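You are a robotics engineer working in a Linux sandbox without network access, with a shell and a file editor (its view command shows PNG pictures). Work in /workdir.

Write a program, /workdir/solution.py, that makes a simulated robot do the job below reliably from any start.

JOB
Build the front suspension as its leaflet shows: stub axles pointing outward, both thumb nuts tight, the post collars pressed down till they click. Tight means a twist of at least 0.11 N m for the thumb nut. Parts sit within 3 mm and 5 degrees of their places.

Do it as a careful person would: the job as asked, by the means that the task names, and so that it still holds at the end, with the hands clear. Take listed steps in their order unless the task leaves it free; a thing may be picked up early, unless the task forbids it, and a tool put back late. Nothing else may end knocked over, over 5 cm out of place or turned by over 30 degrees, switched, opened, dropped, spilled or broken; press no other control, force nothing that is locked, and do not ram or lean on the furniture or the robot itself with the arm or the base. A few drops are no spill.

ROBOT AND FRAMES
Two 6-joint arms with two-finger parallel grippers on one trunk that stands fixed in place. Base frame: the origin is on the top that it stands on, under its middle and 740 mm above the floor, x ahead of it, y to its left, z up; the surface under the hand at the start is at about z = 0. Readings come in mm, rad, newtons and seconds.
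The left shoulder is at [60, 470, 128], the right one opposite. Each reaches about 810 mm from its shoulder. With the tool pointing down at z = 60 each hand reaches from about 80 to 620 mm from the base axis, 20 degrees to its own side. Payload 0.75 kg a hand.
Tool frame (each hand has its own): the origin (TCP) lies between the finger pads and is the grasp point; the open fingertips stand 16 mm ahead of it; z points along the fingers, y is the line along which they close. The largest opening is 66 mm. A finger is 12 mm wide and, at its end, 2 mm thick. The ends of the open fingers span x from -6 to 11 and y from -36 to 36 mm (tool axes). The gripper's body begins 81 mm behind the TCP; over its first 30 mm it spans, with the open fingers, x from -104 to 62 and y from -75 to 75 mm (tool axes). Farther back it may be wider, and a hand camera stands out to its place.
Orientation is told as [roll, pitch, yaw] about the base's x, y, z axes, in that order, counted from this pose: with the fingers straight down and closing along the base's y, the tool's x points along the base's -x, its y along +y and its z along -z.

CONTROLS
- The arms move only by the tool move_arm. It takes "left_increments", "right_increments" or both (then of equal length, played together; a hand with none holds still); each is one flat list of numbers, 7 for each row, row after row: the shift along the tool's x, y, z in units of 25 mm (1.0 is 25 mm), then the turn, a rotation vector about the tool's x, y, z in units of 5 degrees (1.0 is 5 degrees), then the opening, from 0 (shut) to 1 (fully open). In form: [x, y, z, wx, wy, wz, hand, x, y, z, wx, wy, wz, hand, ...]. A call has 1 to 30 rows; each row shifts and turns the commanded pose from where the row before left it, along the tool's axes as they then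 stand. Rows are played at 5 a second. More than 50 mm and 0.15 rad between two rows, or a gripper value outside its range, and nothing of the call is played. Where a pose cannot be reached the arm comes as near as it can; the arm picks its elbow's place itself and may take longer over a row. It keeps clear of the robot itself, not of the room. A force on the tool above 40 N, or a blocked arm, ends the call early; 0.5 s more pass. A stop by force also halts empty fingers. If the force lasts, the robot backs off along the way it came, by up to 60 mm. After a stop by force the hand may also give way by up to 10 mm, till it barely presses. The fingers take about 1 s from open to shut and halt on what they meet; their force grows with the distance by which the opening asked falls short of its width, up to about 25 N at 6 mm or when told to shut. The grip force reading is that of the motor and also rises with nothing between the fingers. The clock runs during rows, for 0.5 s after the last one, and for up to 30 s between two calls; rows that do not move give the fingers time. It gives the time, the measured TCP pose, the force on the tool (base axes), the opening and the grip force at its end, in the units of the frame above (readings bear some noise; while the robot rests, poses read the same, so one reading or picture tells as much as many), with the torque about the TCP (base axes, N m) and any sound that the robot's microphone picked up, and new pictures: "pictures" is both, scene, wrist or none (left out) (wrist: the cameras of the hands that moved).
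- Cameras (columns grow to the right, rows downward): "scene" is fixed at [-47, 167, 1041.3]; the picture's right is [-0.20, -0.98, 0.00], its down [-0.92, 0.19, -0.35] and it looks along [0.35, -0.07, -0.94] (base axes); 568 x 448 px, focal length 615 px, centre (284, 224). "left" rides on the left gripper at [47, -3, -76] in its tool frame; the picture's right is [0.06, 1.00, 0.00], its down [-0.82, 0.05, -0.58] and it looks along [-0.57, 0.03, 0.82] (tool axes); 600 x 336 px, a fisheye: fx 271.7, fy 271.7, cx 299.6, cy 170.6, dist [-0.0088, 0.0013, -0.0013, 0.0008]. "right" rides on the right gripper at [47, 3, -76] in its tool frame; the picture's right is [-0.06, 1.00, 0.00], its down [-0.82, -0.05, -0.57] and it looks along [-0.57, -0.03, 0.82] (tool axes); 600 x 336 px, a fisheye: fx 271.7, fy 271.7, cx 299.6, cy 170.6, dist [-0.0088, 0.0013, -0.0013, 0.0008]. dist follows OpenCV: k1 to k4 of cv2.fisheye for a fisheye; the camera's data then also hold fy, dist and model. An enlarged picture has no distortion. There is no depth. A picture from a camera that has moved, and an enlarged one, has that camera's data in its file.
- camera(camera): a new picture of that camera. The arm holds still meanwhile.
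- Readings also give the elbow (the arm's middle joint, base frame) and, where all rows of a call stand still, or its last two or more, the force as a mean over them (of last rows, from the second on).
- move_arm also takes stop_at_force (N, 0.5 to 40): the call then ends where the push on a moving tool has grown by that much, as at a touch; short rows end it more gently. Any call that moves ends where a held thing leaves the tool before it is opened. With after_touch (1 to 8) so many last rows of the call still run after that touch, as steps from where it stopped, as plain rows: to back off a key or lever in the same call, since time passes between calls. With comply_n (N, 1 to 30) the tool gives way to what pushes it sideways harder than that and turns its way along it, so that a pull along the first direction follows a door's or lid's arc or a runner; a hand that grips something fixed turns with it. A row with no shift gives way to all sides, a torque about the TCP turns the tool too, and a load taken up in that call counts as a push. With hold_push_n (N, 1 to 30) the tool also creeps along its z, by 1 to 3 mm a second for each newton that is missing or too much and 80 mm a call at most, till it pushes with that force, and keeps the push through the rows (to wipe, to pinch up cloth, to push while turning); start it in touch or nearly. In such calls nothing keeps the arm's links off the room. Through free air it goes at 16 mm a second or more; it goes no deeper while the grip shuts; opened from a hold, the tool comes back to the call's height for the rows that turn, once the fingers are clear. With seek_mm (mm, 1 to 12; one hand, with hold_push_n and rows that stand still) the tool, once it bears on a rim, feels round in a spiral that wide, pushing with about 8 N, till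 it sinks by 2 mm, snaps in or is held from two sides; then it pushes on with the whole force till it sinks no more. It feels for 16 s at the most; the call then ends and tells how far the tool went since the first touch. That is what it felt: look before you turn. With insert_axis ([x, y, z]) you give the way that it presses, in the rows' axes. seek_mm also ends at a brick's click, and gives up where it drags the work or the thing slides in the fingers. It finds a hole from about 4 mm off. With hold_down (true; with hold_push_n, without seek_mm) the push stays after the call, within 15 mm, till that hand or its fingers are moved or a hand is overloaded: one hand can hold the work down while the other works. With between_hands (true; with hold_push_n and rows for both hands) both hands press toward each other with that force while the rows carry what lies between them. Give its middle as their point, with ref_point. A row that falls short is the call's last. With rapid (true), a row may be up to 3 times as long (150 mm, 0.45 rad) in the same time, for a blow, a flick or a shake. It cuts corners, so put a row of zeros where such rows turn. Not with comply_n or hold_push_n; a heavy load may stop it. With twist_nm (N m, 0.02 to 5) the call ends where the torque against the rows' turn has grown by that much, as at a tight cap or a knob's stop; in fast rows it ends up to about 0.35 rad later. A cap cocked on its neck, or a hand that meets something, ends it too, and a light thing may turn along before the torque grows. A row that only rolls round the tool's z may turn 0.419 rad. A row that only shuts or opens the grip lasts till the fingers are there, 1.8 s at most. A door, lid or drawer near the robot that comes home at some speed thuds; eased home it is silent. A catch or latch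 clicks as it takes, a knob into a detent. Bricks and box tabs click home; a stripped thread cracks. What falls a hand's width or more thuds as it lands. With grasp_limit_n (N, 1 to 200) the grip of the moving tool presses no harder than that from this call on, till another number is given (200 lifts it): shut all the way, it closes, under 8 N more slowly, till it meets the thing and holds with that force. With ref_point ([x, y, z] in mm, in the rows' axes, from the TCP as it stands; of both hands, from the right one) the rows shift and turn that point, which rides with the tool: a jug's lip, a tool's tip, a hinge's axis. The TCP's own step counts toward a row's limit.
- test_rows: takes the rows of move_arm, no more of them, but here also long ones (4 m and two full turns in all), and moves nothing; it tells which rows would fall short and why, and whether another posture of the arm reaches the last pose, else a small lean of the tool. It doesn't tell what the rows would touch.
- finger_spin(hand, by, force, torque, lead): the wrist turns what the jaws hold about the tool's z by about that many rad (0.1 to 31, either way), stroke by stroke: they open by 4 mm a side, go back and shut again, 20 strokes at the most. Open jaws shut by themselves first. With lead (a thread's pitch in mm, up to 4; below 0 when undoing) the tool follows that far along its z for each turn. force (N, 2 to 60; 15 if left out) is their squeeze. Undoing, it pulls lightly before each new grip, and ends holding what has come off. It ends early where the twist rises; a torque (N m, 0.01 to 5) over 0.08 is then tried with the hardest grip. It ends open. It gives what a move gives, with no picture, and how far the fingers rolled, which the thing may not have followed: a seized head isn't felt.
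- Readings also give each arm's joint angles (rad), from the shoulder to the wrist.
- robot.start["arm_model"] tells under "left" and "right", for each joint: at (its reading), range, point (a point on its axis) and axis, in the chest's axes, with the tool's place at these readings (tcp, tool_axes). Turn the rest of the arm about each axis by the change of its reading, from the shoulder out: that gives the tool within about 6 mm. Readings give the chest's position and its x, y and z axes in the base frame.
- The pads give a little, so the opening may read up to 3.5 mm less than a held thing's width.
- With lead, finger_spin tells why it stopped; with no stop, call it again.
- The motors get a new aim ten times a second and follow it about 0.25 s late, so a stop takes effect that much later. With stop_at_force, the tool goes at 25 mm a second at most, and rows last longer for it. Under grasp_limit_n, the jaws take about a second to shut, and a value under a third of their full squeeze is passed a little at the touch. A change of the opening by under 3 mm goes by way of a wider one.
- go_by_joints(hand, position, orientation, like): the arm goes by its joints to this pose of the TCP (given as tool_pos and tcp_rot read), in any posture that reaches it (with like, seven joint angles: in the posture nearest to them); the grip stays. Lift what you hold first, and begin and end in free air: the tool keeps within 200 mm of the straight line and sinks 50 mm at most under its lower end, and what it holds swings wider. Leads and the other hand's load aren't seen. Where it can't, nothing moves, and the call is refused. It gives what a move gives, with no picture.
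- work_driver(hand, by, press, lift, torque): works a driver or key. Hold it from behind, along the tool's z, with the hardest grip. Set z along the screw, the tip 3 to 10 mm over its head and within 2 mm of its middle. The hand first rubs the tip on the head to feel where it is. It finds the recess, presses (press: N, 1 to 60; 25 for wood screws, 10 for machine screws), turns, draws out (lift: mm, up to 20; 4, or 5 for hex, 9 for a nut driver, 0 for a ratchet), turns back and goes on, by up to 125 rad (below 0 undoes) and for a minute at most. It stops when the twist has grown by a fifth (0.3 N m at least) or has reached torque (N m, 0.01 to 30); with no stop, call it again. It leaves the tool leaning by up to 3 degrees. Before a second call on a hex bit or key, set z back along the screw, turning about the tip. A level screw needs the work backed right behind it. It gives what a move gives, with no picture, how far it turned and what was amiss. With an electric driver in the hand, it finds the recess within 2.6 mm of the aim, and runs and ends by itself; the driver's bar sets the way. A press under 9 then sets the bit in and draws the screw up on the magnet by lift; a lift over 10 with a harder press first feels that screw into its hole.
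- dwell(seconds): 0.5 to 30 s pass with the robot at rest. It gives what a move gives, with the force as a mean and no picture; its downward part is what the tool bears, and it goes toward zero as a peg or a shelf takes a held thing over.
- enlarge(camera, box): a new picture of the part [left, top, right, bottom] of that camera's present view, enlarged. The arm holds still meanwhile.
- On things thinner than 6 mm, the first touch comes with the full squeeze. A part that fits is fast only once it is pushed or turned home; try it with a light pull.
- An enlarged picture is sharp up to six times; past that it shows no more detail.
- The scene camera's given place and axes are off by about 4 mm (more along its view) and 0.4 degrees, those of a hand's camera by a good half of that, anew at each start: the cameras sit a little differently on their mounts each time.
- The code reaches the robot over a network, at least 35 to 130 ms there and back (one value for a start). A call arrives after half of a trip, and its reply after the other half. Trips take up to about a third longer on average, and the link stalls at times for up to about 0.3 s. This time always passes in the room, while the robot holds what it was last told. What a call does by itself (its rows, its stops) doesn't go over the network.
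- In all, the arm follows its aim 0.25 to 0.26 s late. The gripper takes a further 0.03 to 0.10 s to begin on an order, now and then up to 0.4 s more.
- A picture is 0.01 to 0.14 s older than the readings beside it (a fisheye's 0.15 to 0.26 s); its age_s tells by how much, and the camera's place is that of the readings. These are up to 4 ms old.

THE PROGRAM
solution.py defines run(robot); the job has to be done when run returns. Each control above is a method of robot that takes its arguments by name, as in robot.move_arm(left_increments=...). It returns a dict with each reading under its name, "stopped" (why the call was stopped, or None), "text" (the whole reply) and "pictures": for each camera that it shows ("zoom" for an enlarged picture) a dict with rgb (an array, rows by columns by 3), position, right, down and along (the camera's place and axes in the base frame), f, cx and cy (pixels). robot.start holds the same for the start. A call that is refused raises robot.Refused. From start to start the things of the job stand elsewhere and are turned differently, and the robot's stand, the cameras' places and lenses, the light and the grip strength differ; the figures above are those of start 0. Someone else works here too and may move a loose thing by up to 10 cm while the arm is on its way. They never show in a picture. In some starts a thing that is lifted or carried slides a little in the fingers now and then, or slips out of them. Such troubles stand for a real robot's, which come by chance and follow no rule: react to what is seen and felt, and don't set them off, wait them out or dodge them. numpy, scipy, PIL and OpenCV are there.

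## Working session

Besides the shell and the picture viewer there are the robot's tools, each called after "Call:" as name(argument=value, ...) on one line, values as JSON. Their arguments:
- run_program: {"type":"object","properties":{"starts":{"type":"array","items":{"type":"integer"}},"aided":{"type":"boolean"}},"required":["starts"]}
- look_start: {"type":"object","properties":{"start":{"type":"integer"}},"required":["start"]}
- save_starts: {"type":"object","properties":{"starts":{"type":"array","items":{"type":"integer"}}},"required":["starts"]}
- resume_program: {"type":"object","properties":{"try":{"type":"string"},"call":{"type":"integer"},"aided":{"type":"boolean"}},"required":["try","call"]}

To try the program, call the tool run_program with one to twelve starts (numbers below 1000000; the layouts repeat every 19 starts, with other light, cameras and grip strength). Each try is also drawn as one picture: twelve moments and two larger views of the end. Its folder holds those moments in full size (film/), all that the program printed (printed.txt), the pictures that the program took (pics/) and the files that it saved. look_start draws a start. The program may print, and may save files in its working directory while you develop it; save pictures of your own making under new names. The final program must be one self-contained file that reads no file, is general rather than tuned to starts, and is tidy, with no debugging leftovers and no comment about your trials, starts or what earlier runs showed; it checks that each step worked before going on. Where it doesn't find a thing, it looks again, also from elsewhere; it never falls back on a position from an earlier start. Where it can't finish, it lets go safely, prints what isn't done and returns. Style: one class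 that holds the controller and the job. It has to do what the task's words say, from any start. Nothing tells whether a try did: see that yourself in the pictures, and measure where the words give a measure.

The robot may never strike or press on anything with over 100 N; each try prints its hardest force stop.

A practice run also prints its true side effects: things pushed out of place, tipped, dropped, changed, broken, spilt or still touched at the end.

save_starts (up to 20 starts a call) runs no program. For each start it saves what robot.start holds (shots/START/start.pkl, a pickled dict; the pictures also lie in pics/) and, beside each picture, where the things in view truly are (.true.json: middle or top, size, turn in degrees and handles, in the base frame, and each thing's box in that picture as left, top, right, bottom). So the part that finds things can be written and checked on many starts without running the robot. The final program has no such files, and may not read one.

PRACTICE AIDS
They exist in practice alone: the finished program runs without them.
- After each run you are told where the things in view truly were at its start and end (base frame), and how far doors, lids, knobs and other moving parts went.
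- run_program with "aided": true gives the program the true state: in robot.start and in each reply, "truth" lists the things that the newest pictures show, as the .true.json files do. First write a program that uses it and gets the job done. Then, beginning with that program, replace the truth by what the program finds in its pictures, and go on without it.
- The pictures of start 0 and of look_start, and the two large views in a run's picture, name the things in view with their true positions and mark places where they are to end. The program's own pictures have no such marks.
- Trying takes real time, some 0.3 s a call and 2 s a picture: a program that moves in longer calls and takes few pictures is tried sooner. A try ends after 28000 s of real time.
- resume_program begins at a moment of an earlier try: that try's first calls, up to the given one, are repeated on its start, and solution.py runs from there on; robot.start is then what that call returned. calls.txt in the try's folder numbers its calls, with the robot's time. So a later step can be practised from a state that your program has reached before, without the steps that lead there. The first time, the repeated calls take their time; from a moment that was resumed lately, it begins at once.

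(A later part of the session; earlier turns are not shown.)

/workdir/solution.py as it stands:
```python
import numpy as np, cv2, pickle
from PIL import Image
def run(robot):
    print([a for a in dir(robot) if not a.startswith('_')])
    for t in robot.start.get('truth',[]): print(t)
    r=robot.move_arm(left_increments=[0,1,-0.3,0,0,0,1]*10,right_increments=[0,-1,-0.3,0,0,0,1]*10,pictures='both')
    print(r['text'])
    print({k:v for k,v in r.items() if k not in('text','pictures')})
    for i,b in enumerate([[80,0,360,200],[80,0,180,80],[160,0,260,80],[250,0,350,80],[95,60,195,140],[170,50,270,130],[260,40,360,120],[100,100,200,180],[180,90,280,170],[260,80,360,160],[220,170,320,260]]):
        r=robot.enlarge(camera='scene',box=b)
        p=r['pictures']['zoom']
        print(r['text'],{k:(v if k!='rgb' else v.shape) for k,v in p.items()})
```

```bash
cd /workdir; ls -R runs/003_start0; head -c 7000 runs/003_start0/printed.txt; cat runs/003_start0/calls.txt
```

```text
runs/003_start0:
calls.txt
film
film.png
pics
printed.txt
solution.py

runs/003_start0/film:
00_0s.png
01_0s.png
02_0s.png
03_3s.png
04_3s.png
05_3s.png
06_3s.png
07_3s.png
08_3s.png
09_4s.png
10_4s.png
11_4s.png

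runs/003_start0/pics:
000_left.json
000_left.png
000_right.json
000_right.png
000_scene.json
000_scene.png
001_left.json
001_left.png
001_right.json
001_right.png
001_scene.json
001_scene.png
002_zoom.json
002_zoom.png
003_zoom.json
003_zoom.png
004_zoom.json
004_zoom.png
005_zoom.json
005_zoom.png
006_zoom.json
006_zoom.png
007_zoom.json
007_zoom.png
008_zoom.json
008_zoom.png
009_zoom.json
009_zoom.png
010_zoom.json
010_zoom.png
011_zoom.json
011_zoom.png
012_zoom.json
012_zoom.png
['Refused', 'start']
{'name': 'riser block', 'centre': [455.0, -25.0, 4.0], 'size': [14.0, 46.0, 8.0], 'yaw': -156.0, 'tilt': 0, 'foot_top_z': [0.0, 8.0]}
{'name': 'lower wishbone', 'centre': [97.0, 193.0, 23.0], 'size': [72.0, 46.0, 45.0], 'yaw': -140.0, 'tilt': 0, 'foot_top_z': [0.0, 45.0]}
{'name': 'left steering block', 'centre': [449.0, 202.0, 9.0], 'size': [36.0, 38.0, 17.0], 'yaw': -7.0, 'tilt': 0, 'foot_top_z': [0.0, 17.0]}
{'name': 'kingpin spring', 'centre': [272.0, 158.0, 6.0], 'size': [12.0, 12.0, 12.0], 'yaw': 146.0, 'tilt': 0, 'foot_top_z': [0.0, 12.0]}
{'name': 'upper wishbone', 'centre': [241.0, 309.0, 4.0], 'size': [72.0, 46.0, 8.0], 'yaw': 114.0, 'tilt': 0, 'foot_top_z': [0.0, 8.0]}
{'name': 'riser block', 'centre': [167.0, 46.0, 4.0], 'size': [14.0, 46.0, 8.0], 'yaw': 73.0, 'tilt': 0, 'foot_top_z': [0.0, 8.0]}
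{'name': 'lower wishbone', 'centre': [147.0, -146.0, 23.0], 'size': [72.0, 46.0, 45.0], 'yaw': 80.0, 'tilt': 0, 'foot_top_z': [0.0, 45.0]}
{'name': 'right steering block', 'centre': [376.0, 252.0, 9.0], 'size': [36.0, 38.0, 17.0], 'yaw': -177.0, 'tilt': 0, 'foot_top_z': [0.0, 17.0]}
{'name': 'kingpin spring', 'centre': [225.0, -118.0, 6.0], 'size': [12.0, 12.0, 12.0], 'yaw': 126.0, 'tilt': 0, 'foot_top_z': [0.0, 12.0]}
{'name': 'upper wishbone', 'centre': [301.0, -81.0, 4.0], 'size': [72.0, 46.0, 8.0], 'yaw': -94.0, 'tilt': 0, 'foot_top_z': [0.0, 8.0]}
{'name': 'cross brace', 'centre': [382.0, -6.0, 4.0], 'size': [66.0, 16.0, 8.0], 'yaw': 152.0, 'tilt': 0, 'foot_top_z': [0.0, 8.0]}
{'name': 'foam bumper', 'centre': [364.0, 453.0, 11.0], 'size': [126.0, 42.0, 22.0], 'yaw': -143.0, 'tilt': 0, 'foot_top_z': [0.0, 22.0]}
{'name': 'bumper plate', 'centre': [447.0, -138.0, 4.0], 'size': [84.0, 20.0, 8.0], 'yaw': 63.0, 'tilt': 0, 'foot_top_z': [0.0, 8.0]}
{'name': 'thumb nut', 'centre': [311.0, 254.0, 6.0], 'size': [15.0, 15.0, 11.0], 'yaw': 179.0, 'tilt': 0, 'foot_top_z': [0.0, 11.0]}
{'name': 'post collar', 'centre': [233.0, 127.0, 5.0], 'size': [14.0, 14.0, 10.0], 'yaw': 0.0, 'tilt': 0, 'foot_top_z': [0.0, 10.0]}
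{'name': 'thumb nut', 'centre': [213.0, -5.0, 6.0], 'size': [15.0, 15.0, 11.0], 'yaw': -18.0, 'tilt': 0, 'foot_top_z': [0.0, 11.0]}
time_s: 2.6
left_tool_pos: [338.0, 367.7, 325.1]
left_tcp_rot: [0.0, 0.015, 0.0]
left_force: [7.3, -3.4, 3.5]
left_torque: [-0.01, -0.23, 0.06]
left_grip_width: 66.0
left_gripper_force: 0.1
left_joint angles: [0.349, -0.152, 0.0, 1.414, 0.007, 1.895, 0.351]
left_elbow: [73.0, 465.0, 434.0]
right_tool_pos: [327.7, -392.2, 343.2]
right_tcp_rot: [-0.007, 0.024, 0.002]
right_force: [2.3, 2.4, -2.6]
right_torque: [0.06, -0.23, -0.02]
right_grip_width: 66.0
right_gripper_force: 0.0
right_joint angles: [0.283, -0.182, 0.0, 1.381, 0.0, 1.969, 0.281]
right_elbow: [63.9, -469.0, 434.2]
left joints allow a turn about the tool's z of: [3.316, -2.618]
right joints allow a turn about the tool's z of: [2.793, -3.316]
chest position: [0.0, 0.1, 128.1]
chest axes: [[1.0, 0.0, 0.0], [0.0, 1.0, 0.0], [0.0, 0.0, 1.0]]
{'stopped': None, 'time_s': 2.6, 'left_tool_pos': [338.0, 367.7, 325.1], 'left_tcp_rot': [0.0, 0.015, 0.0], 'left_force': [7.3, -3.4, 3.5], 'left_torque': [-0.01, -0.23, 0.06], 'left_grip_width': 66.0, 'left_gripper_force': 0.1, 'left_joint angles': [0.349, -0.152, 0.0, 1.414, 0.007, 1.895, 0.351], 'left_elbow': [73.0, 465.0, 434.0], 'right_tool_pos': [327.7, -392.2, 343.2], 'right_tcp_rot': [-0.007, 0.024, 0.002], 'right_force': [2.3, 2.4, -2.6], 'right_torque': [0.06, -0.23, -0.02], 'right_grip_width': 66.0, 'right_gripper_force': 0.0, 'right_joint angles': [0.283, -0.182, 0.0, 1.381, 0.0, 1.969, 0.281], 'right_elbow': [63.9, -469.0, 434.2], "left joints allow a turn about the tool's z of": [3.316, -2.618], "right joints allow a turn about the tool's z of": [2.793, -3.316], 'chest position': [0.0, 0.1, 128.1], 'chest axes': [[1.0, 0.0, 0.0], [0.0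, 1.0, 0.0], [0.0, 0.0, 1.0]], 'truth': [{'name': 'riser block', 'centre': [455.0, -25.0, 4.0], 'size': [14.0, 46.0, 8.0], 'yaw': -156.0, 'tilt': 0, 'foot_top_z': [0.0, 8.0]}, {'name': 'lower wishbone', 'centre': [97.0, 193.0, 23.0], 'size': [72.0, 46.0, 45.0], 'yaw': -140.0, 'tilt': 0, 'foot_top_z': [0.0, 45.0]}, {'name': 'left steering block', 'centre': [449.0, 202.0, 9.0], 'size': [36.0, 38.0, 17.0], 'yaw': -7.0, 'tilt': 0, 'foot_top_z': [0.0, 17.0]}, {'name': 'kingpin spring', 'centre': [272.0, 158.0, 6.0], 'size': [12.0, 12.0, 12.0], 'yaw': 146.0, 'tilt': 0, 'foot_top_z': [0.0, 12.0]}, {'name': 'upper wishbone', 'centre': [241.0, 309.0, 4.0], 'size': [72.0, 46.0, 8.0], 'yaw': 114.0, 'tilt': 0, 'foot_top_z': [0.0, 8.0]}, {'name': 'riser block', 'centre': [167.0, 46.0, 4.0], 'size': [14.0, 46.0, 8.0], 'yaw': 73.0, 'tilt': 0, 'foot_top_z': [0.0, 8.0]}, {'name': 'lower wishbone', 'centre': [147.0, -146.0, 23.0], 'size': [72.0, 46.0, 45.0], 'yaw': 80.0, 'tilt': 0, 'foot_top_z': [0.0, 45.0]}, {'name': 'right steering block', 'centre': [376.0, 252.0, 9.0], 'size': [36.0, 38.0, 17.0], 'yaw': -177.0, 'tilt': 0, 'foot_top_z': [0.0, 17.0]}, {'name': 'kingpin spring', 'centre': [225.0, -118.0, 6.0], 'size': [12.0, 12.0, 12.0], 'yaw': 126.0, 'tilt': 0, 'foot_top_z': [0.0, 12.0]}, {'name': 'upper wishbone', 'centre': [301.0, -81.0, 4.0], 'size': [72.0, 46.0, 8.0], 'yaw': -94.0, 'tilt': 0, 'foot_top_z': [0.0, 8.0]}, {'name': 'cross brace', 'centre': [382.0, -6.0, 4.0], 'size': [66.0, 16.0, 8.0], 'yaw': 152.0, 'tilt': 0, 'foot_top_z': [0.0, 8.0]}, {'name': 'foam bumper', 'centre': [364.0, 453.0, 11.0], 'size': [126.0, 42.0, 22.0], 'yaw': -143.0, 'tilt': 0, 'foot_top_z': [0.0, 22.0]}, {'name': 'bumper plate', 'centre': [447.0, -138.0, 4.0], 'size': [84.0, 20.0, 8.0], 'yaw': 63.0, 'tilt':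 0, 'foot_top_z': [0.0, 8.0]}, {'name': 'thumb nut', 'centre': [311.0, 254.0, 6.0], 'size': [15.0, 15.0, 11.0], 'yaw': 179.0, 'tilt': 0, 'foot_top_z': [0.0, 11.0]}, {'name': 'post collar', 'centre': [233.0, 127.0, 5.0], 'size': [14.0, 14.0, 10.0], 'yaw': 0.0, 'tilt': 0, 'foot_top_z': [0.0, 10.0]}, {'name': 'thumb nut', 'centre': [213.0, -5.0, 6.0], 'size': [15.0, 15.0, 11.0], 'yaw': -18.0, 'tilt': 0, 'foot_top_z': [0.0, 11.0]}]}
2.03 times; it has an f, cx and cy of its own {'position': array([ -47. ,  167. , 1041.3]), 'right': array([-0.2034, -0.9791,  0.    ]), 'down': array([-0.916 ,  0.1903, -0.3533]), 'along': array([ 0.3459, -0.0719, -0.9355]), 'f': 1248.5, 'cx': 413.8, 'cy': 454.4, 'age_s': 0.134, 'rgb': (448, 568, 3)}
5.60 times; it has an f, cx and cy of its own {'position': array([ -47. ,  167. , 1041.3]), 'right': array([-0.2034, -0.9791,  0.    ]), 'down': array([-0.916 ,  0.1903, -0.3533]), 'along': array([ 0.3459, -0.0719, -0.9355]), 'f': 3446.4, 'cx': 1146.4, 'cy': 1254.4, 'age_s': 0.114, 'rgb': (448, 568, 3)}
5.60 times; it has an f, cx and cy of its own {'position': array([ -47. ,  167. , 1041.3]), 'right': array([-0.2034, -0.9791,  0.    ]), 'down': array([-0.916 ,  0.1903, -0.3533]), 'along': array([ 0.3459, -0.0719, -0.9355]), 'f': 3446.4, 'cx': 698.4, 'cy': 1254.4, 'age_s': 0.113,1 2.6 s move_arm
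2 2.7 s enlarge
3 2.8 s enlarge
4 2.9 s enlarge
5 3.0 s enlarge
6 3.1 s enlarge
7 3.2 s enlarge
8 3.4 s enlarge
9 3.5 s enlarge
10 3.5 s enlarge
11 3.6 s enlarge
12 3.7 s enlarge
```

View /workdir/runs/003_start0/film.png

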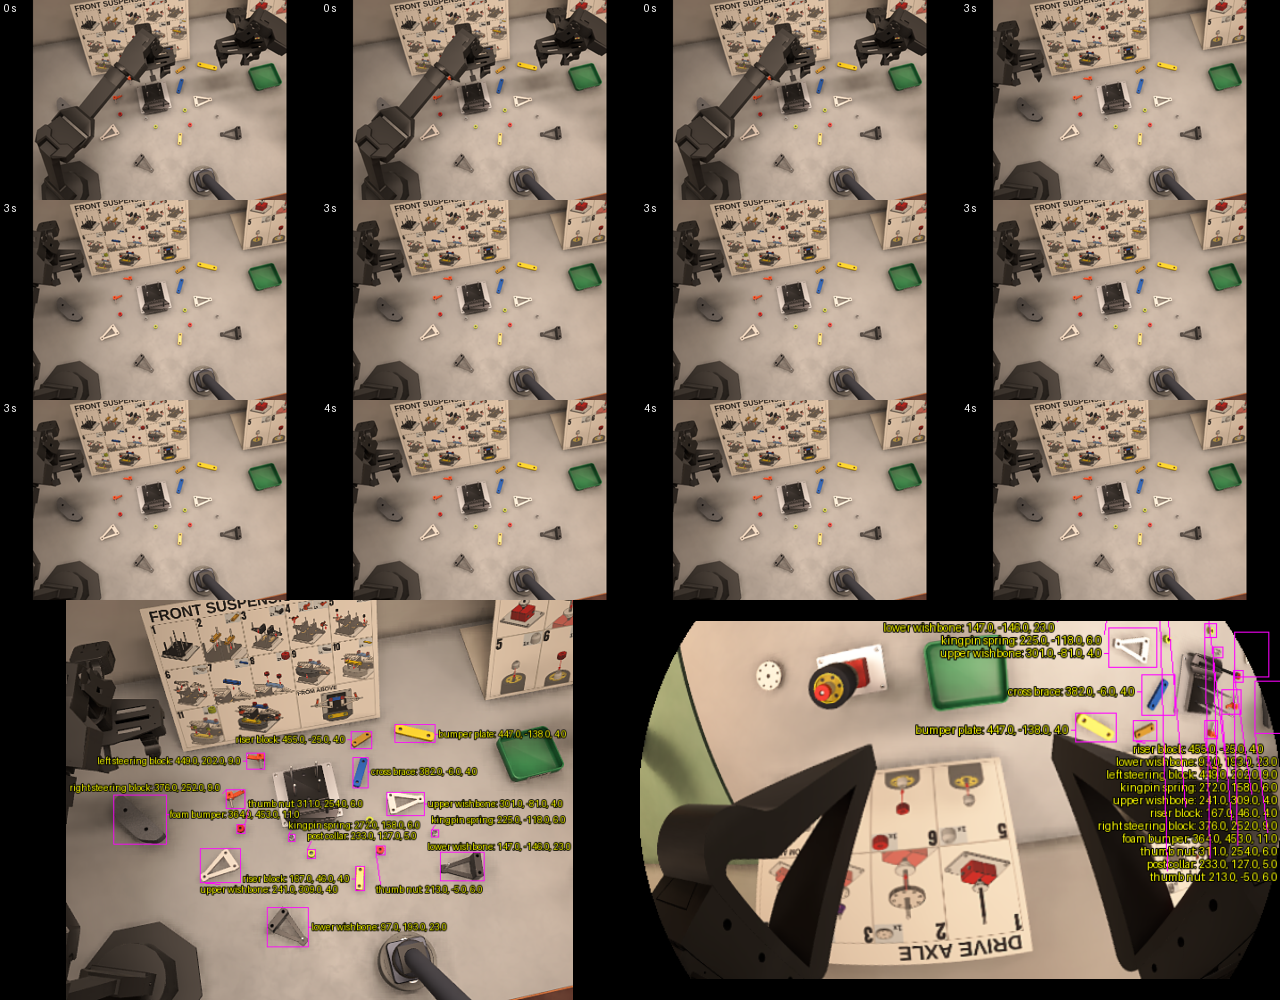

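```bash
cd /workdir; cat > grid.py <<'E'
import sys,numpy as np
from PIL import Image,ImageDraw
def grid(files,out,cols=3,scale=1.0,label=True):
    ims=[Image.open(f).convert('RGB') if isinstance(f,str) else Image.fromarray(f) for f in files]
    w=int(max(i.width for i in ims)*scale);h=int(max(i.height for i in ims)*scale)
    rows=(len(ims)+cols-1)//cols
    G=Image.new('RGB',(w*cols,h*rows))
    for k,i in enumerate(ims):
        if scale!=1: i=i.resize((int(i.width*scale),int(i.height*scale)),Image.LANCZOS)
        if label and isinstance(files[k],str): ImageDraw.Draw(i).text((3,3),files[k].split('/')[-1],fill=(0,255,255))
        G.paste(i,((k%cols)*w,(k//cols)*h))
    G.save(out)
if __name__=='__main__':
    grid(sys.argv[4:],sys.argv[1],int(sys.argv[2]),float(sys.argv[3]))
E
python3 grid.py tmp/a.png 3 1 runs/003_start0/pics/00[3-8]_zoom.png;python3 grid.py tmp/b.png 2 1.4 runs/003_start0/pics/009_zoom.png runs/003_start0/pics/01[0-2]_zoom.png
```

```text
(no output)
```

View /workdir/tmp/a.png

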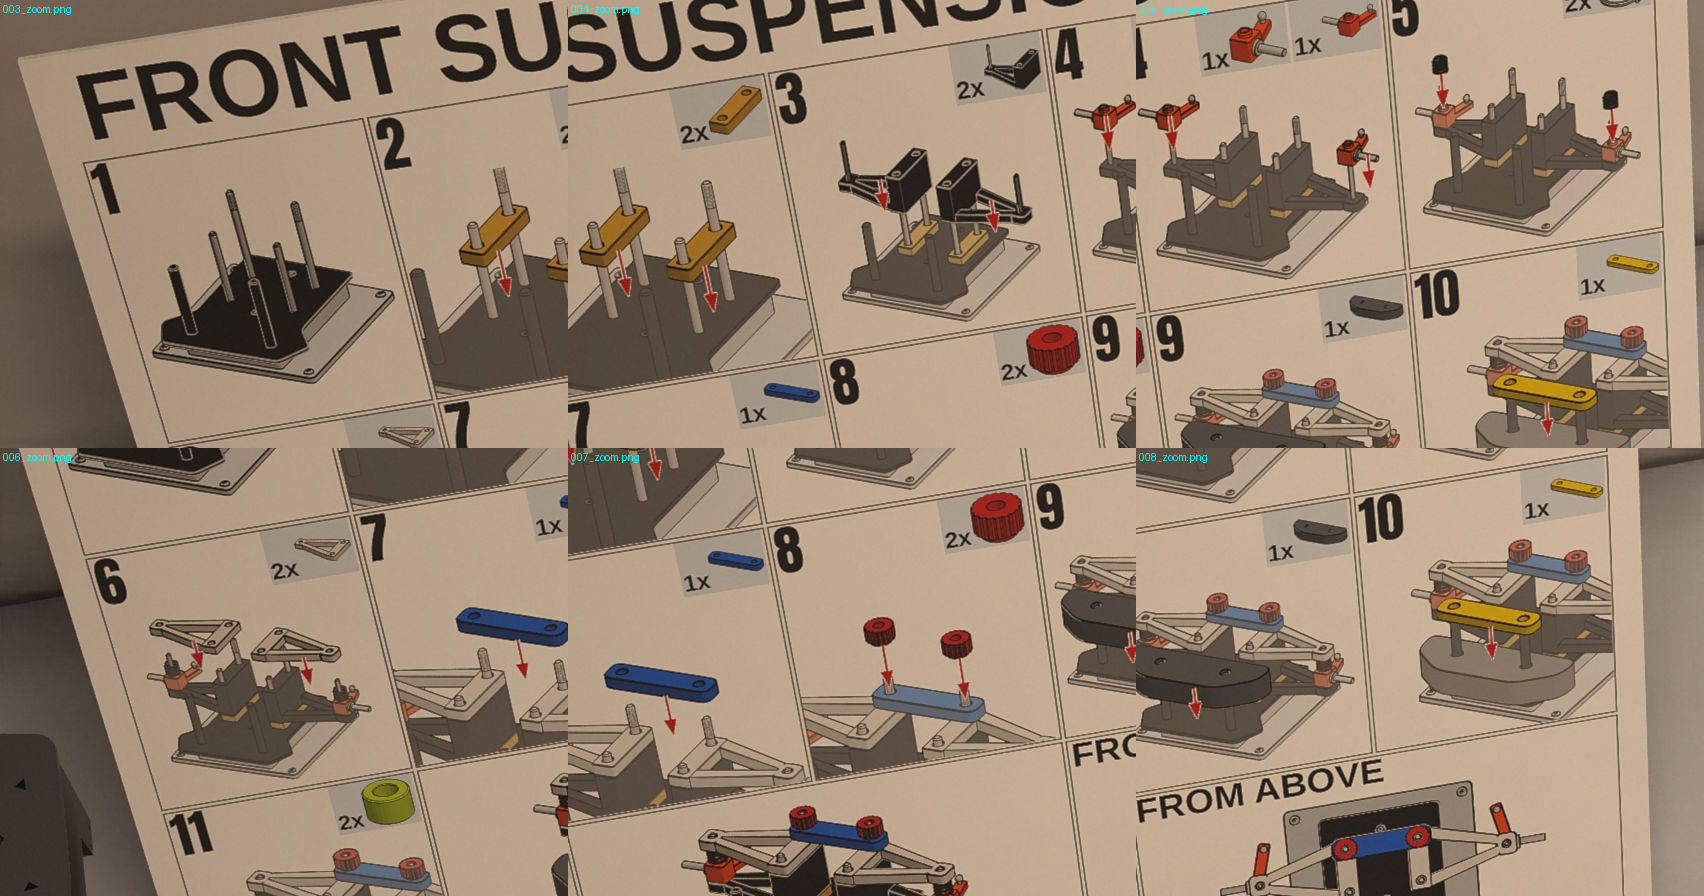

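View /workdir/tmp/b.png

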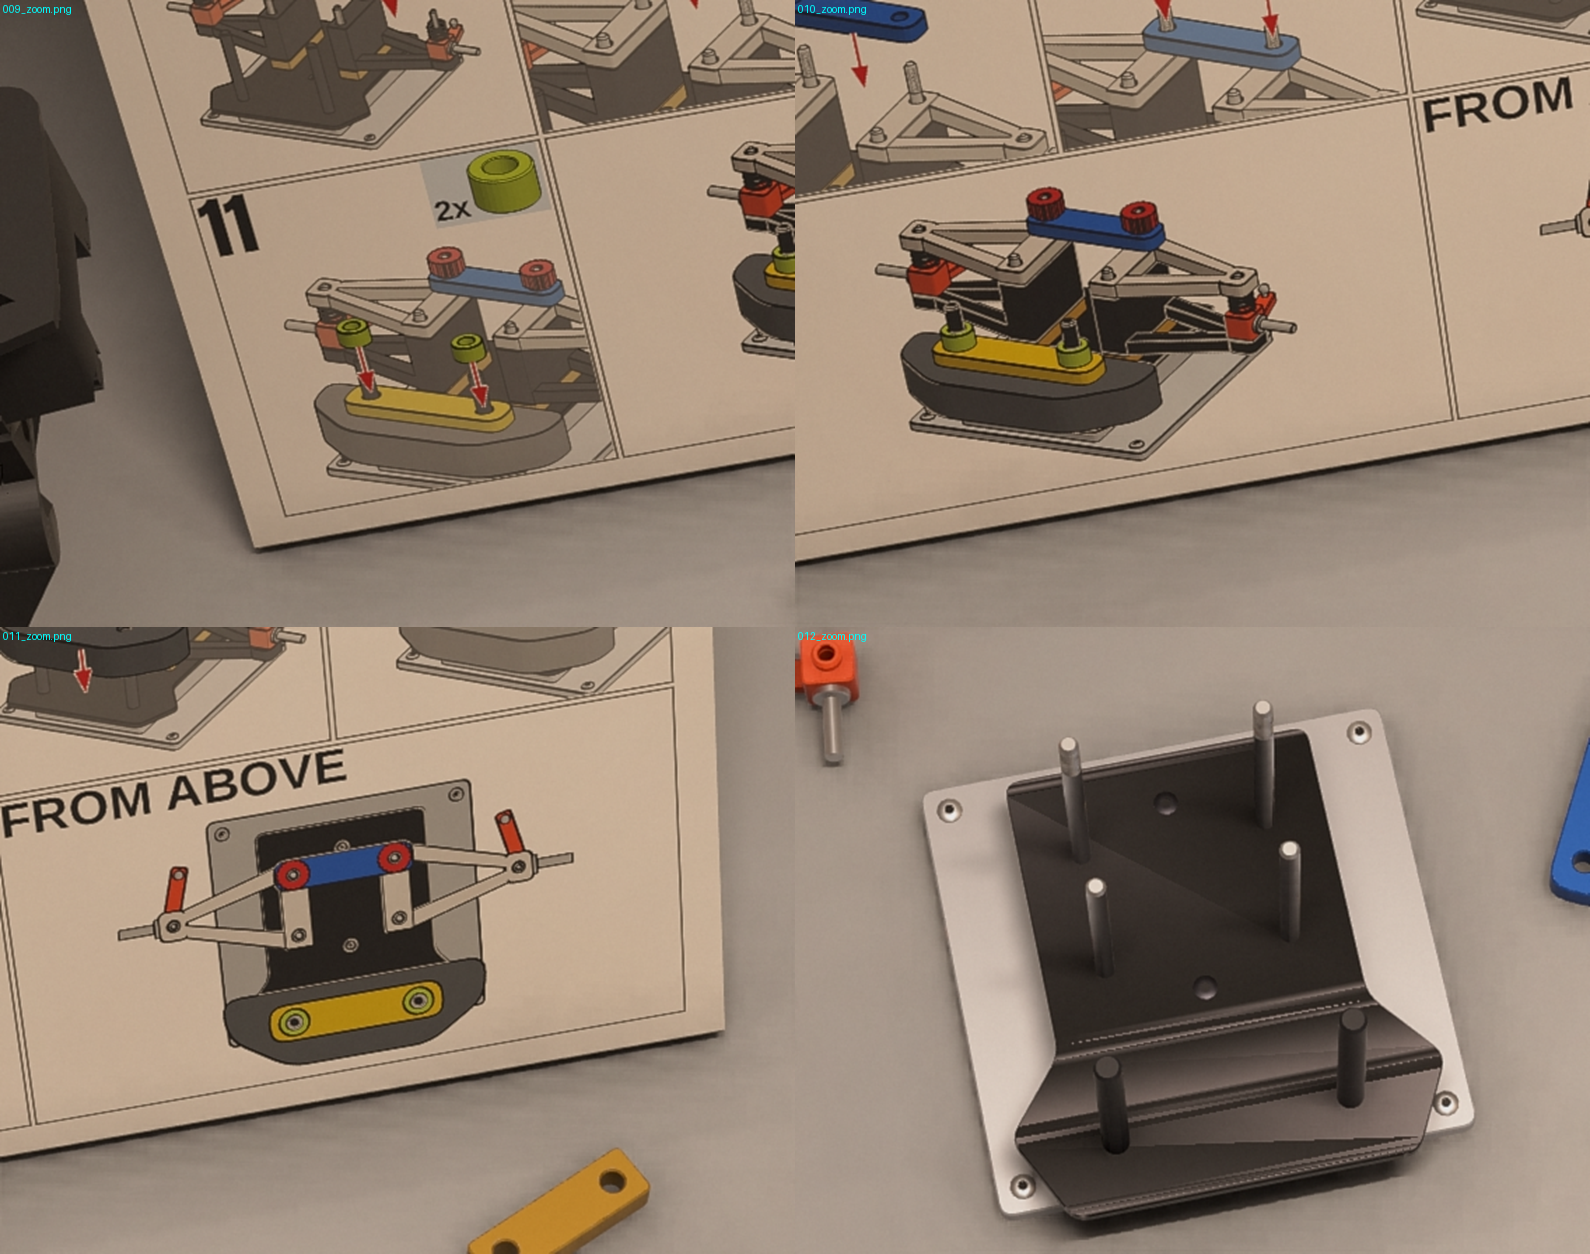

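```bash
cd /workdir; cat > lay.py <<'E'
import json,glob,numpy as np,cv2
img=np.full((700,1300,3),255,np.uint8)
P=lambda x,y:(int(650-y),int(620-x))
col={'riser block':(0,140,220),'lower wishbone':(0,0,0),'left steering block':(0,60,255),'right steering block':(200,60,255),'kingpin spring':(200,200,0),'upper wishbone':(170,170,170),'cross brace':(255,0,0),'foam bumper':(80,80,80),'bumper plate':(0,220,220),'thumb nut':(0,0,180),'post collar':(0,200,0)}
names=set()
for i in range(19):
    T={}
    for f in glob.glob(f'shots/{i}/pics/*.true.json'):
        for t in json.load(open(f))['things']:
            T[(t['name'],tuple(t['centre']))]=t
    far=0
    for (n,c),t in T.items():
        names.add((n,tuple(t['size']),t['tilt']))
        cv2.circle(img,P(c[0],c[1]),6,col.get(n,(255,0,255)),-1)
        if n not in col: print(i,t)
        far+=np.hypot(c[0]-60,c[1]-470)>560
    print(i,len(T),far)
for s in (1,-1):
    for r in (200,560,590): cv2.circle(img,P(60,470*s),r,(0,0,0),1)
for x in range(0,700,100): cv2.line(img,P(x,650),P(x,-650),(220,220,220))
for y in range(-600,700,100): cv2.line(img,P(-50,y),P(620,y),(220,220,220))
cv2.circle(img,P(0,0),50,(0,0,0),2)
cv2.imwrite('tmp/a.png',img)
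for n in sorted(names):print(n)
E
python3 lay.py
```

```text
0 16 6
1 16 8
2 16 5
3 16 7
4 16 8
5 16 7
6 16 7
7 16 8
8 {'name': 'scrap tray', 'centre': [247.0, -455.0, 13.0], 'size': [110.0, 100.0, 25.0], 'yaw': -87.0, 'tilt': 0, 'foot_top_z': [0.0, 25.0]}
8 16 8
9 16 8
10 16 6
11 16 4
12 16 7
13 16 8
14 16 6
15 16 5
16 16 7
17 16 9
18 16 6
('bumper plate', (84.0, 20.0, 8.0), 0)
('cross brace', (66.0, 16.0, 8.0), 0)
('foam bumper', (126.0, 42.0, 22.0), 0)
('kingpin spring', (12.0, 12.0, 12.0), 0)
('left steering block', (36.0, 38.0, 17.0), 0)
('left steering block', (36.0, 38.0, 17.0), 1)
('lower wishbone', (72.0, 46.0, 45.0), 0)
('post collar', (14.0, 14.0, 10.0), 0)
('right steering block', (36.0, 38.0, 17.0), 0)
('right steering block', (36.0, 38.0, 17.0), 1)
('riser block', (14.0, 46.0, 8.0), 0)
('scrap tray', (110.0, 100.0, 25.0), 0)
('thumb nut', (15.0, 15.0, 11.0), 0)
('upper wishbone', (72.0, 46.0, 8.0), 0)
```

View /workdir/tmp/a.png

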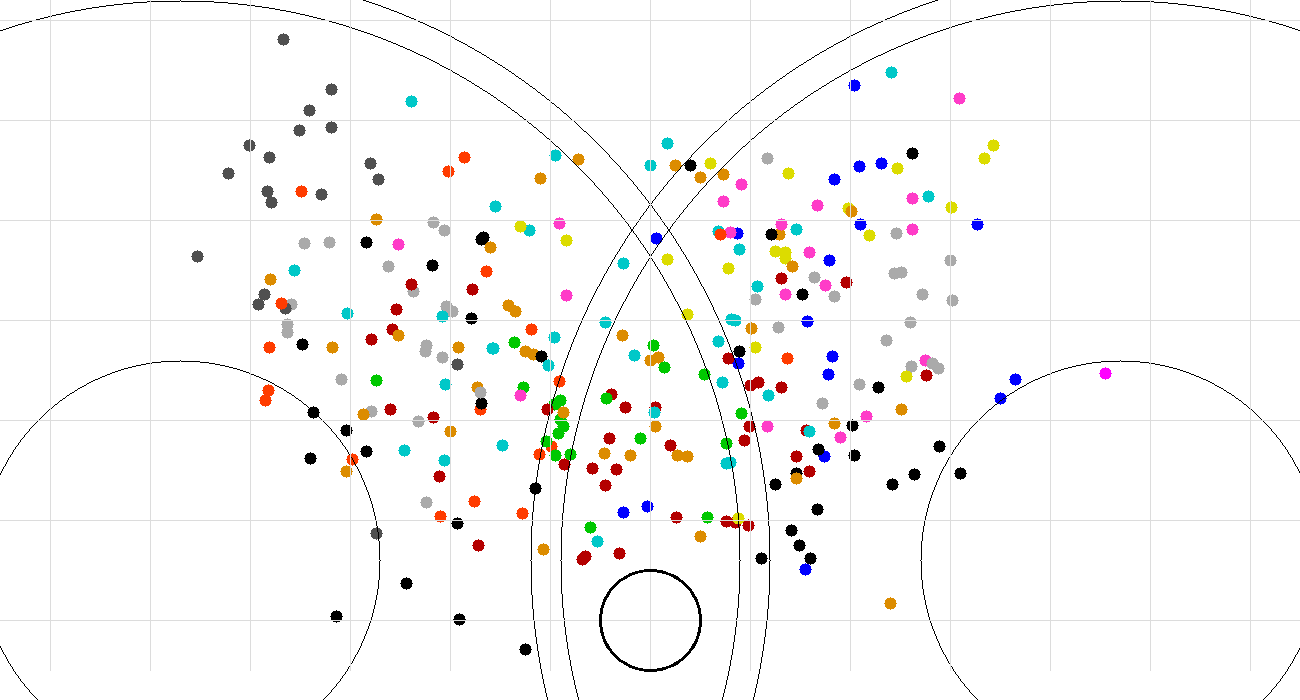

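```bash
cd /workdir; mkdir -p dev; cat > dev/base.py <<'E'
import numpy as np, cv2, pickle, time
from scipy.spatial.transform import Rotation as Rot
np.set_printoptions(precision=3,suppress=True,linewidth=200)
DOWN=np.diag([-1.,1,-1])
def rv(v): return Rot.from_rotvec(v).as_matrix()
def lg(R): return Rot.from_matrix(R).as_rotvec()
def ori(r=0,p=0,y=0): return Rot.from_euler('xyz',[r,p,y]).as_matrix()@DOWN
class Arm:
    def __init__(s,robot,side):
        s.robot,s.side=robot,side
        s.take(robot.start); s.cp,s.cR=s.p.copy(),s.R.copy(); s.grip=1.0
        s.log=[]
    def take(s,r):
        s.r=r
        s.p=np.array(r[s.side+'_tool_pos']); s.R=ori(*r[s.side+'_tcp_rot']); s.q=np.array(r[s.side+'_joint angles'])
        s.f=np.array(r[s.side+'_force'])
    def rows(s,p,R,step=30,turn=0.12,grip=None,n=None):
        g=s.grip if grip is None else grip
        w=lg(s.cR.T@R)
        n=n or max(1,int(np.ceil(max(np.linalg.norm(p-s.cp)/step,np.linalg.norm(w)/turn))))
        out=[];Rk=s.cR
        for k in range(n):
            out.append(list(Rk.T@(p-s.cp)/n/25)+list(np.degrees(w/n)/5)+[g]); Rk=Rk@rv(w/n)
        s.cp,s.cR,s.grip=np.array(p,float),R,g
        return out
    def play(s,rows,**k):
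        for i in range(0,len(rows),30):
            r=s.robot.move_arm(**{s.side+'_increments':[float(x) for row in rows[i:i+30] for x in row]},**k)
        s.take(r); s.log.append((s.cp.copy(),s.cR.copy(),{k:v for k,v in r.items() if k not in('pictures','text')}))
        return r
    def go(s,p,R=None,step=30,turn=0.12,grip=None,n=None,**k):
        return s.play(s.rows(np.array(p,float),s.cR if R is None else R,step,turn,grip,n),**k)
    def show(s,tag=''):
        print(tag,'cmd',s.cp,'err',s.p-s.cp,'rot',np.degrees(lg(s.R@s.cR.T)),'q',s.q,'f',s.f,s.r['stopped'] or '')
E
cat dev/base.py > solution.py; cat >> solution.py <<'E'
def run(robot):
    import os; print(os.getcwd(), os.cpu_count())
    L=Arm(robot,'left');Rr=Arm(robot,'right')
    t=time.time()
    Rr.go([300,-400,300],ori());Rr.show('R')
    L.go([340,90,200],ori());L.show('go')
    for i in range(3): L.go(L.cp);L.show('still')
    for ax in range(3):
        for sg in (1,-1,-1,1):
            for i in range(5):
                L.go(L.cp+np.eye(3)[ax]*sg*2);L.show('ax%d'%ax)
    print('t',time.time()-t);t=time.time()
    for z in (200,160,130):
        L.go([350,90,z]);L.show()
        robot.camera(camera='left')
        r=robot.enlarge(camera='left',box=[200,40,400,152])
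        p=r['pictures']['zoom'];print(r['text'],{k:(v if k!='rgb' else v.shape) for k,v in p.items()})
    print('t',time.time()-t)
    L.go(L.cp,grip=0.2);L.go(L.cp,n=3);L.show();print(L.r['text'])
    robot.camera(camera='left')
    r=robot.enlarge(camera='left',box=[200,110,400,222])
    r=robot.enlarge(camera='left',box=[100,0,500,336])
    p=r['pictures']['zoom'];print(r['text'],{k:(v if k!='rgb' else v.shape) for k,v in p.items()})
    robot.camera(camera='scene')
    pickle.dump(L.log,open('log.pkl','wb'))
E
```

```text
(no output)
```

Call:
run_program(starts=[0])

```text
start 0: the program ran to its end; ended at 60 s after 80 calls; force stops 0; side effects: none; picture: runs/004_start0/film.png
truly, at the start (base frame, mm): riser block middle [455.0, -25.0, 4.0], turned -156.0 degrees; lower wishbone middle [97.0, 193.0, 23.0], turned -140.0 degrees; left steering block middle [449.0, 202.0, 9.0], turned -7.0 degrees; kingpin spring middle [272.0, 158.0, 6.0], turned 146.0 degrees; upper wishbone middle [241.0, 309.0, 4.0], turned 114.0 degrees; riser block middle [167.0, 46.0, 4.0], turned 73.0 degrees; lower wishbone middle [147.0, -146.0, 23.0], turned 80.0 degrees; right steering block middle [376.0, 252.0, 9.0], turned -177.0 degrees; kingpin spring middle [225.0, -118.0, 6.0], turned 126.0 degrees; upper wishbone middle [301.0, -81.0, 4.0], turned -94.0 degrees; cross brace middle [382.0, -6.0, 4.0], turned 152.0 degrees; foam bumper middle [364.0, 453.0, 11.0], turned -143.0 degrees; bumper plate middle [447.0, -138.0, 4.0], turned 63.0 degrees; thumb nut middle [311.0, 254.0, 6.0], turned 179.0 degrees; post collar middle [233.0, 127.0, 5.0], turned 0.0 degrees; thumb nut middle [213.0, -5.0, 6.0], turned -18.0 degrees
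truly, at the end (base frame, mm): riser block middle [455.0, -25.0, 4.0], turned -156.0 degrees; lower wishbone middle [97.0, 193.0, 23.0], turned -140.0 degrees; left steering block middle [449.0, 202.0, 9.0], turned -7.0 degrees; kingpin spring middle [272.0, 158.0, 6.0], turned 146.0 degrees; upper wishbone middle [241.0, 309.0, 4.0], turned 114.0 degrees; riser block middle [167.0, 46.0, 4.0], turned 73.0 degrees; lower wishbone middle [147.0, -146.0, 23.0], turned 80.0 degrees; right steering block middle [376.0, 252.0, 9.0], turned -177.0 degrees; kingpin spring middle [225.0, -118.0, 6.0], turned 126.0 degrees; upper wishbone middle [301.0, -81.0, 4.0], turned -94.0 degrees; cross brace middle [382.0, -6.0, 4.0], turned 152.0 degrees; foam bumper middle [364.0, 453.0, 11.0], turned -143.0 degrees; bumper plate middle [447.0, -138.0, 4.0], turned 63.0 degrees; thumb nut middle [311.0, 254.0, 6.0], turned 179.0 degrees; post collar middle [233.0, 127.0, 5.0], turned 0.0 degrees; thumb nut middle [213.0, -5.0, 6.0], turned -18.0 degrees
 [-1.3  1.2  1.5] rot [-0.172  0.     0.   ] q [0.92  0.421 0.    1.072 0.002 1.648 0.92 ] f [-8.2 10.2 -6. ] 
2.61 times; it has an f, cx and cy of its own {'position': array([301.5,  88.6, 278.7]), 'right': array([-0.062,  0.998, -0.004]), 'down': array([0.816, 0.053, 0.576]), 'along': array([ 0.575,  0.032, -0.818]), 'f': 710.3, 'cx': 298.6, 'cy': 520.2, 'age_s': 0.206, 'rgb': (600, 600, 3)}
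 cmd [350.  90. 160.] err [ 0.  -0.1  5.4] rot [-0.401 -0.229 -0.001] q [0.918 0.421 0.    1.19  0.002 1.524 0.918] f [ 3.8 -3.7  4.7] 
2.61 times; it has an f, cx and cy of its own {'position': array([302.5,  87.7, 241.1]), 'right': array([-0.062,  0.998, -0.006]), 'down': array([0.815, 0.054, 0.577]), 'along': array([ 0.576,  0.03 , -0.817]), 'f': 710.3, 'cx': 298.6, 'cy': 520.2, 'age_s': 0.19, 'rgb': (600, 600, 3)}
 cmd [350.  90. 130.] err [ 0.2 -0.2  8.8] rot [-0.687 -0.402  0.112] q [0.918 0.424 0.    1.274 0.002 1.428 0.918] f [ 0.7 -2.6  3.7] 
2.61 times; it has an f, cx and cy of its own {'position': array([301.9,  88.4, 213.5]), 'right': array([-0.062,  0.998, -0.011]), 'down': array([0.813, 0.057, 0.579]), 'along': array([ 0.579,  0.027, -0.815]), 'f': 710.3, 'cx': 298.6, 'cy': 520.2, 'age_s': 0.201, 'rgb': (600, 600, 3)}
t 10.89526629447937
 cmd [350.  90. 130.] err [-0.3  0.6  5.2] rot [-0.515 -0.287  0.113] q [0.918 0.426 0.    1.286 0.002 1.421 0.918] f [0.1 0.7 2.1] 
time_s: 59.3
left_tool_pos: [349.7, 90.6, 135.2]
left_tcp_rot: [-0.009, -0.005, 0.002]
left_force: [0.1, 0.7, 2.1]
left_mean force: [1.05, -1.53, 3.2]
left_torque: [0.16, 0.03, 0.02]
left_grip_width: 12.8
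left_gripper_force: 0.1
left_joint angles: [0.918, 0.426, 0.0, 1.286, 0.002, 1.421, 0.918]
left_elbow: [168.0, 329.0, 376.9]
right_tool_pos: [299.5, -400.5, 299.5]
right_tcp_rot: [0.012, 0.002, 0.001]
right_force: [0.8, 0.8, 0.9]
right_mean force: [0.94, 0.13, 0.58]
right_torque: [0.0, 0.0, -0.02]
right_grip_width: 66.0
right_gripper_force: 0.1
right_joint angles: [0.272, -0.337, 0.0, 1.677, 0.012, 1.801, 0.274]
right_elbow: [18.9, -482.1, 431.0]
left joints allow a turn about the tool's z of: [3.84, -2.094]
chest position: [0.0, 0.1, 128.1]
chest axes: [[1.0, 0.0, 0.0], [0.0, 1.0, 0.0], [0.0, 0.0, 1.0]]
0.98 times; it has an f, cx and cy of its own {'position': array([301.8,  88.7, 211.1]), 'right': array([-0.062,  0.998, -0.01 ]), 'down': array([0.814, 0.056, 0.578]), 'along': array([ 0.578,  0.028, -0.816]), 'f': 267.4, 'cx': 298.8, 'cy': 305.5, 'age_s': 0.197, 'rgb': (600, 600, 3)}
```

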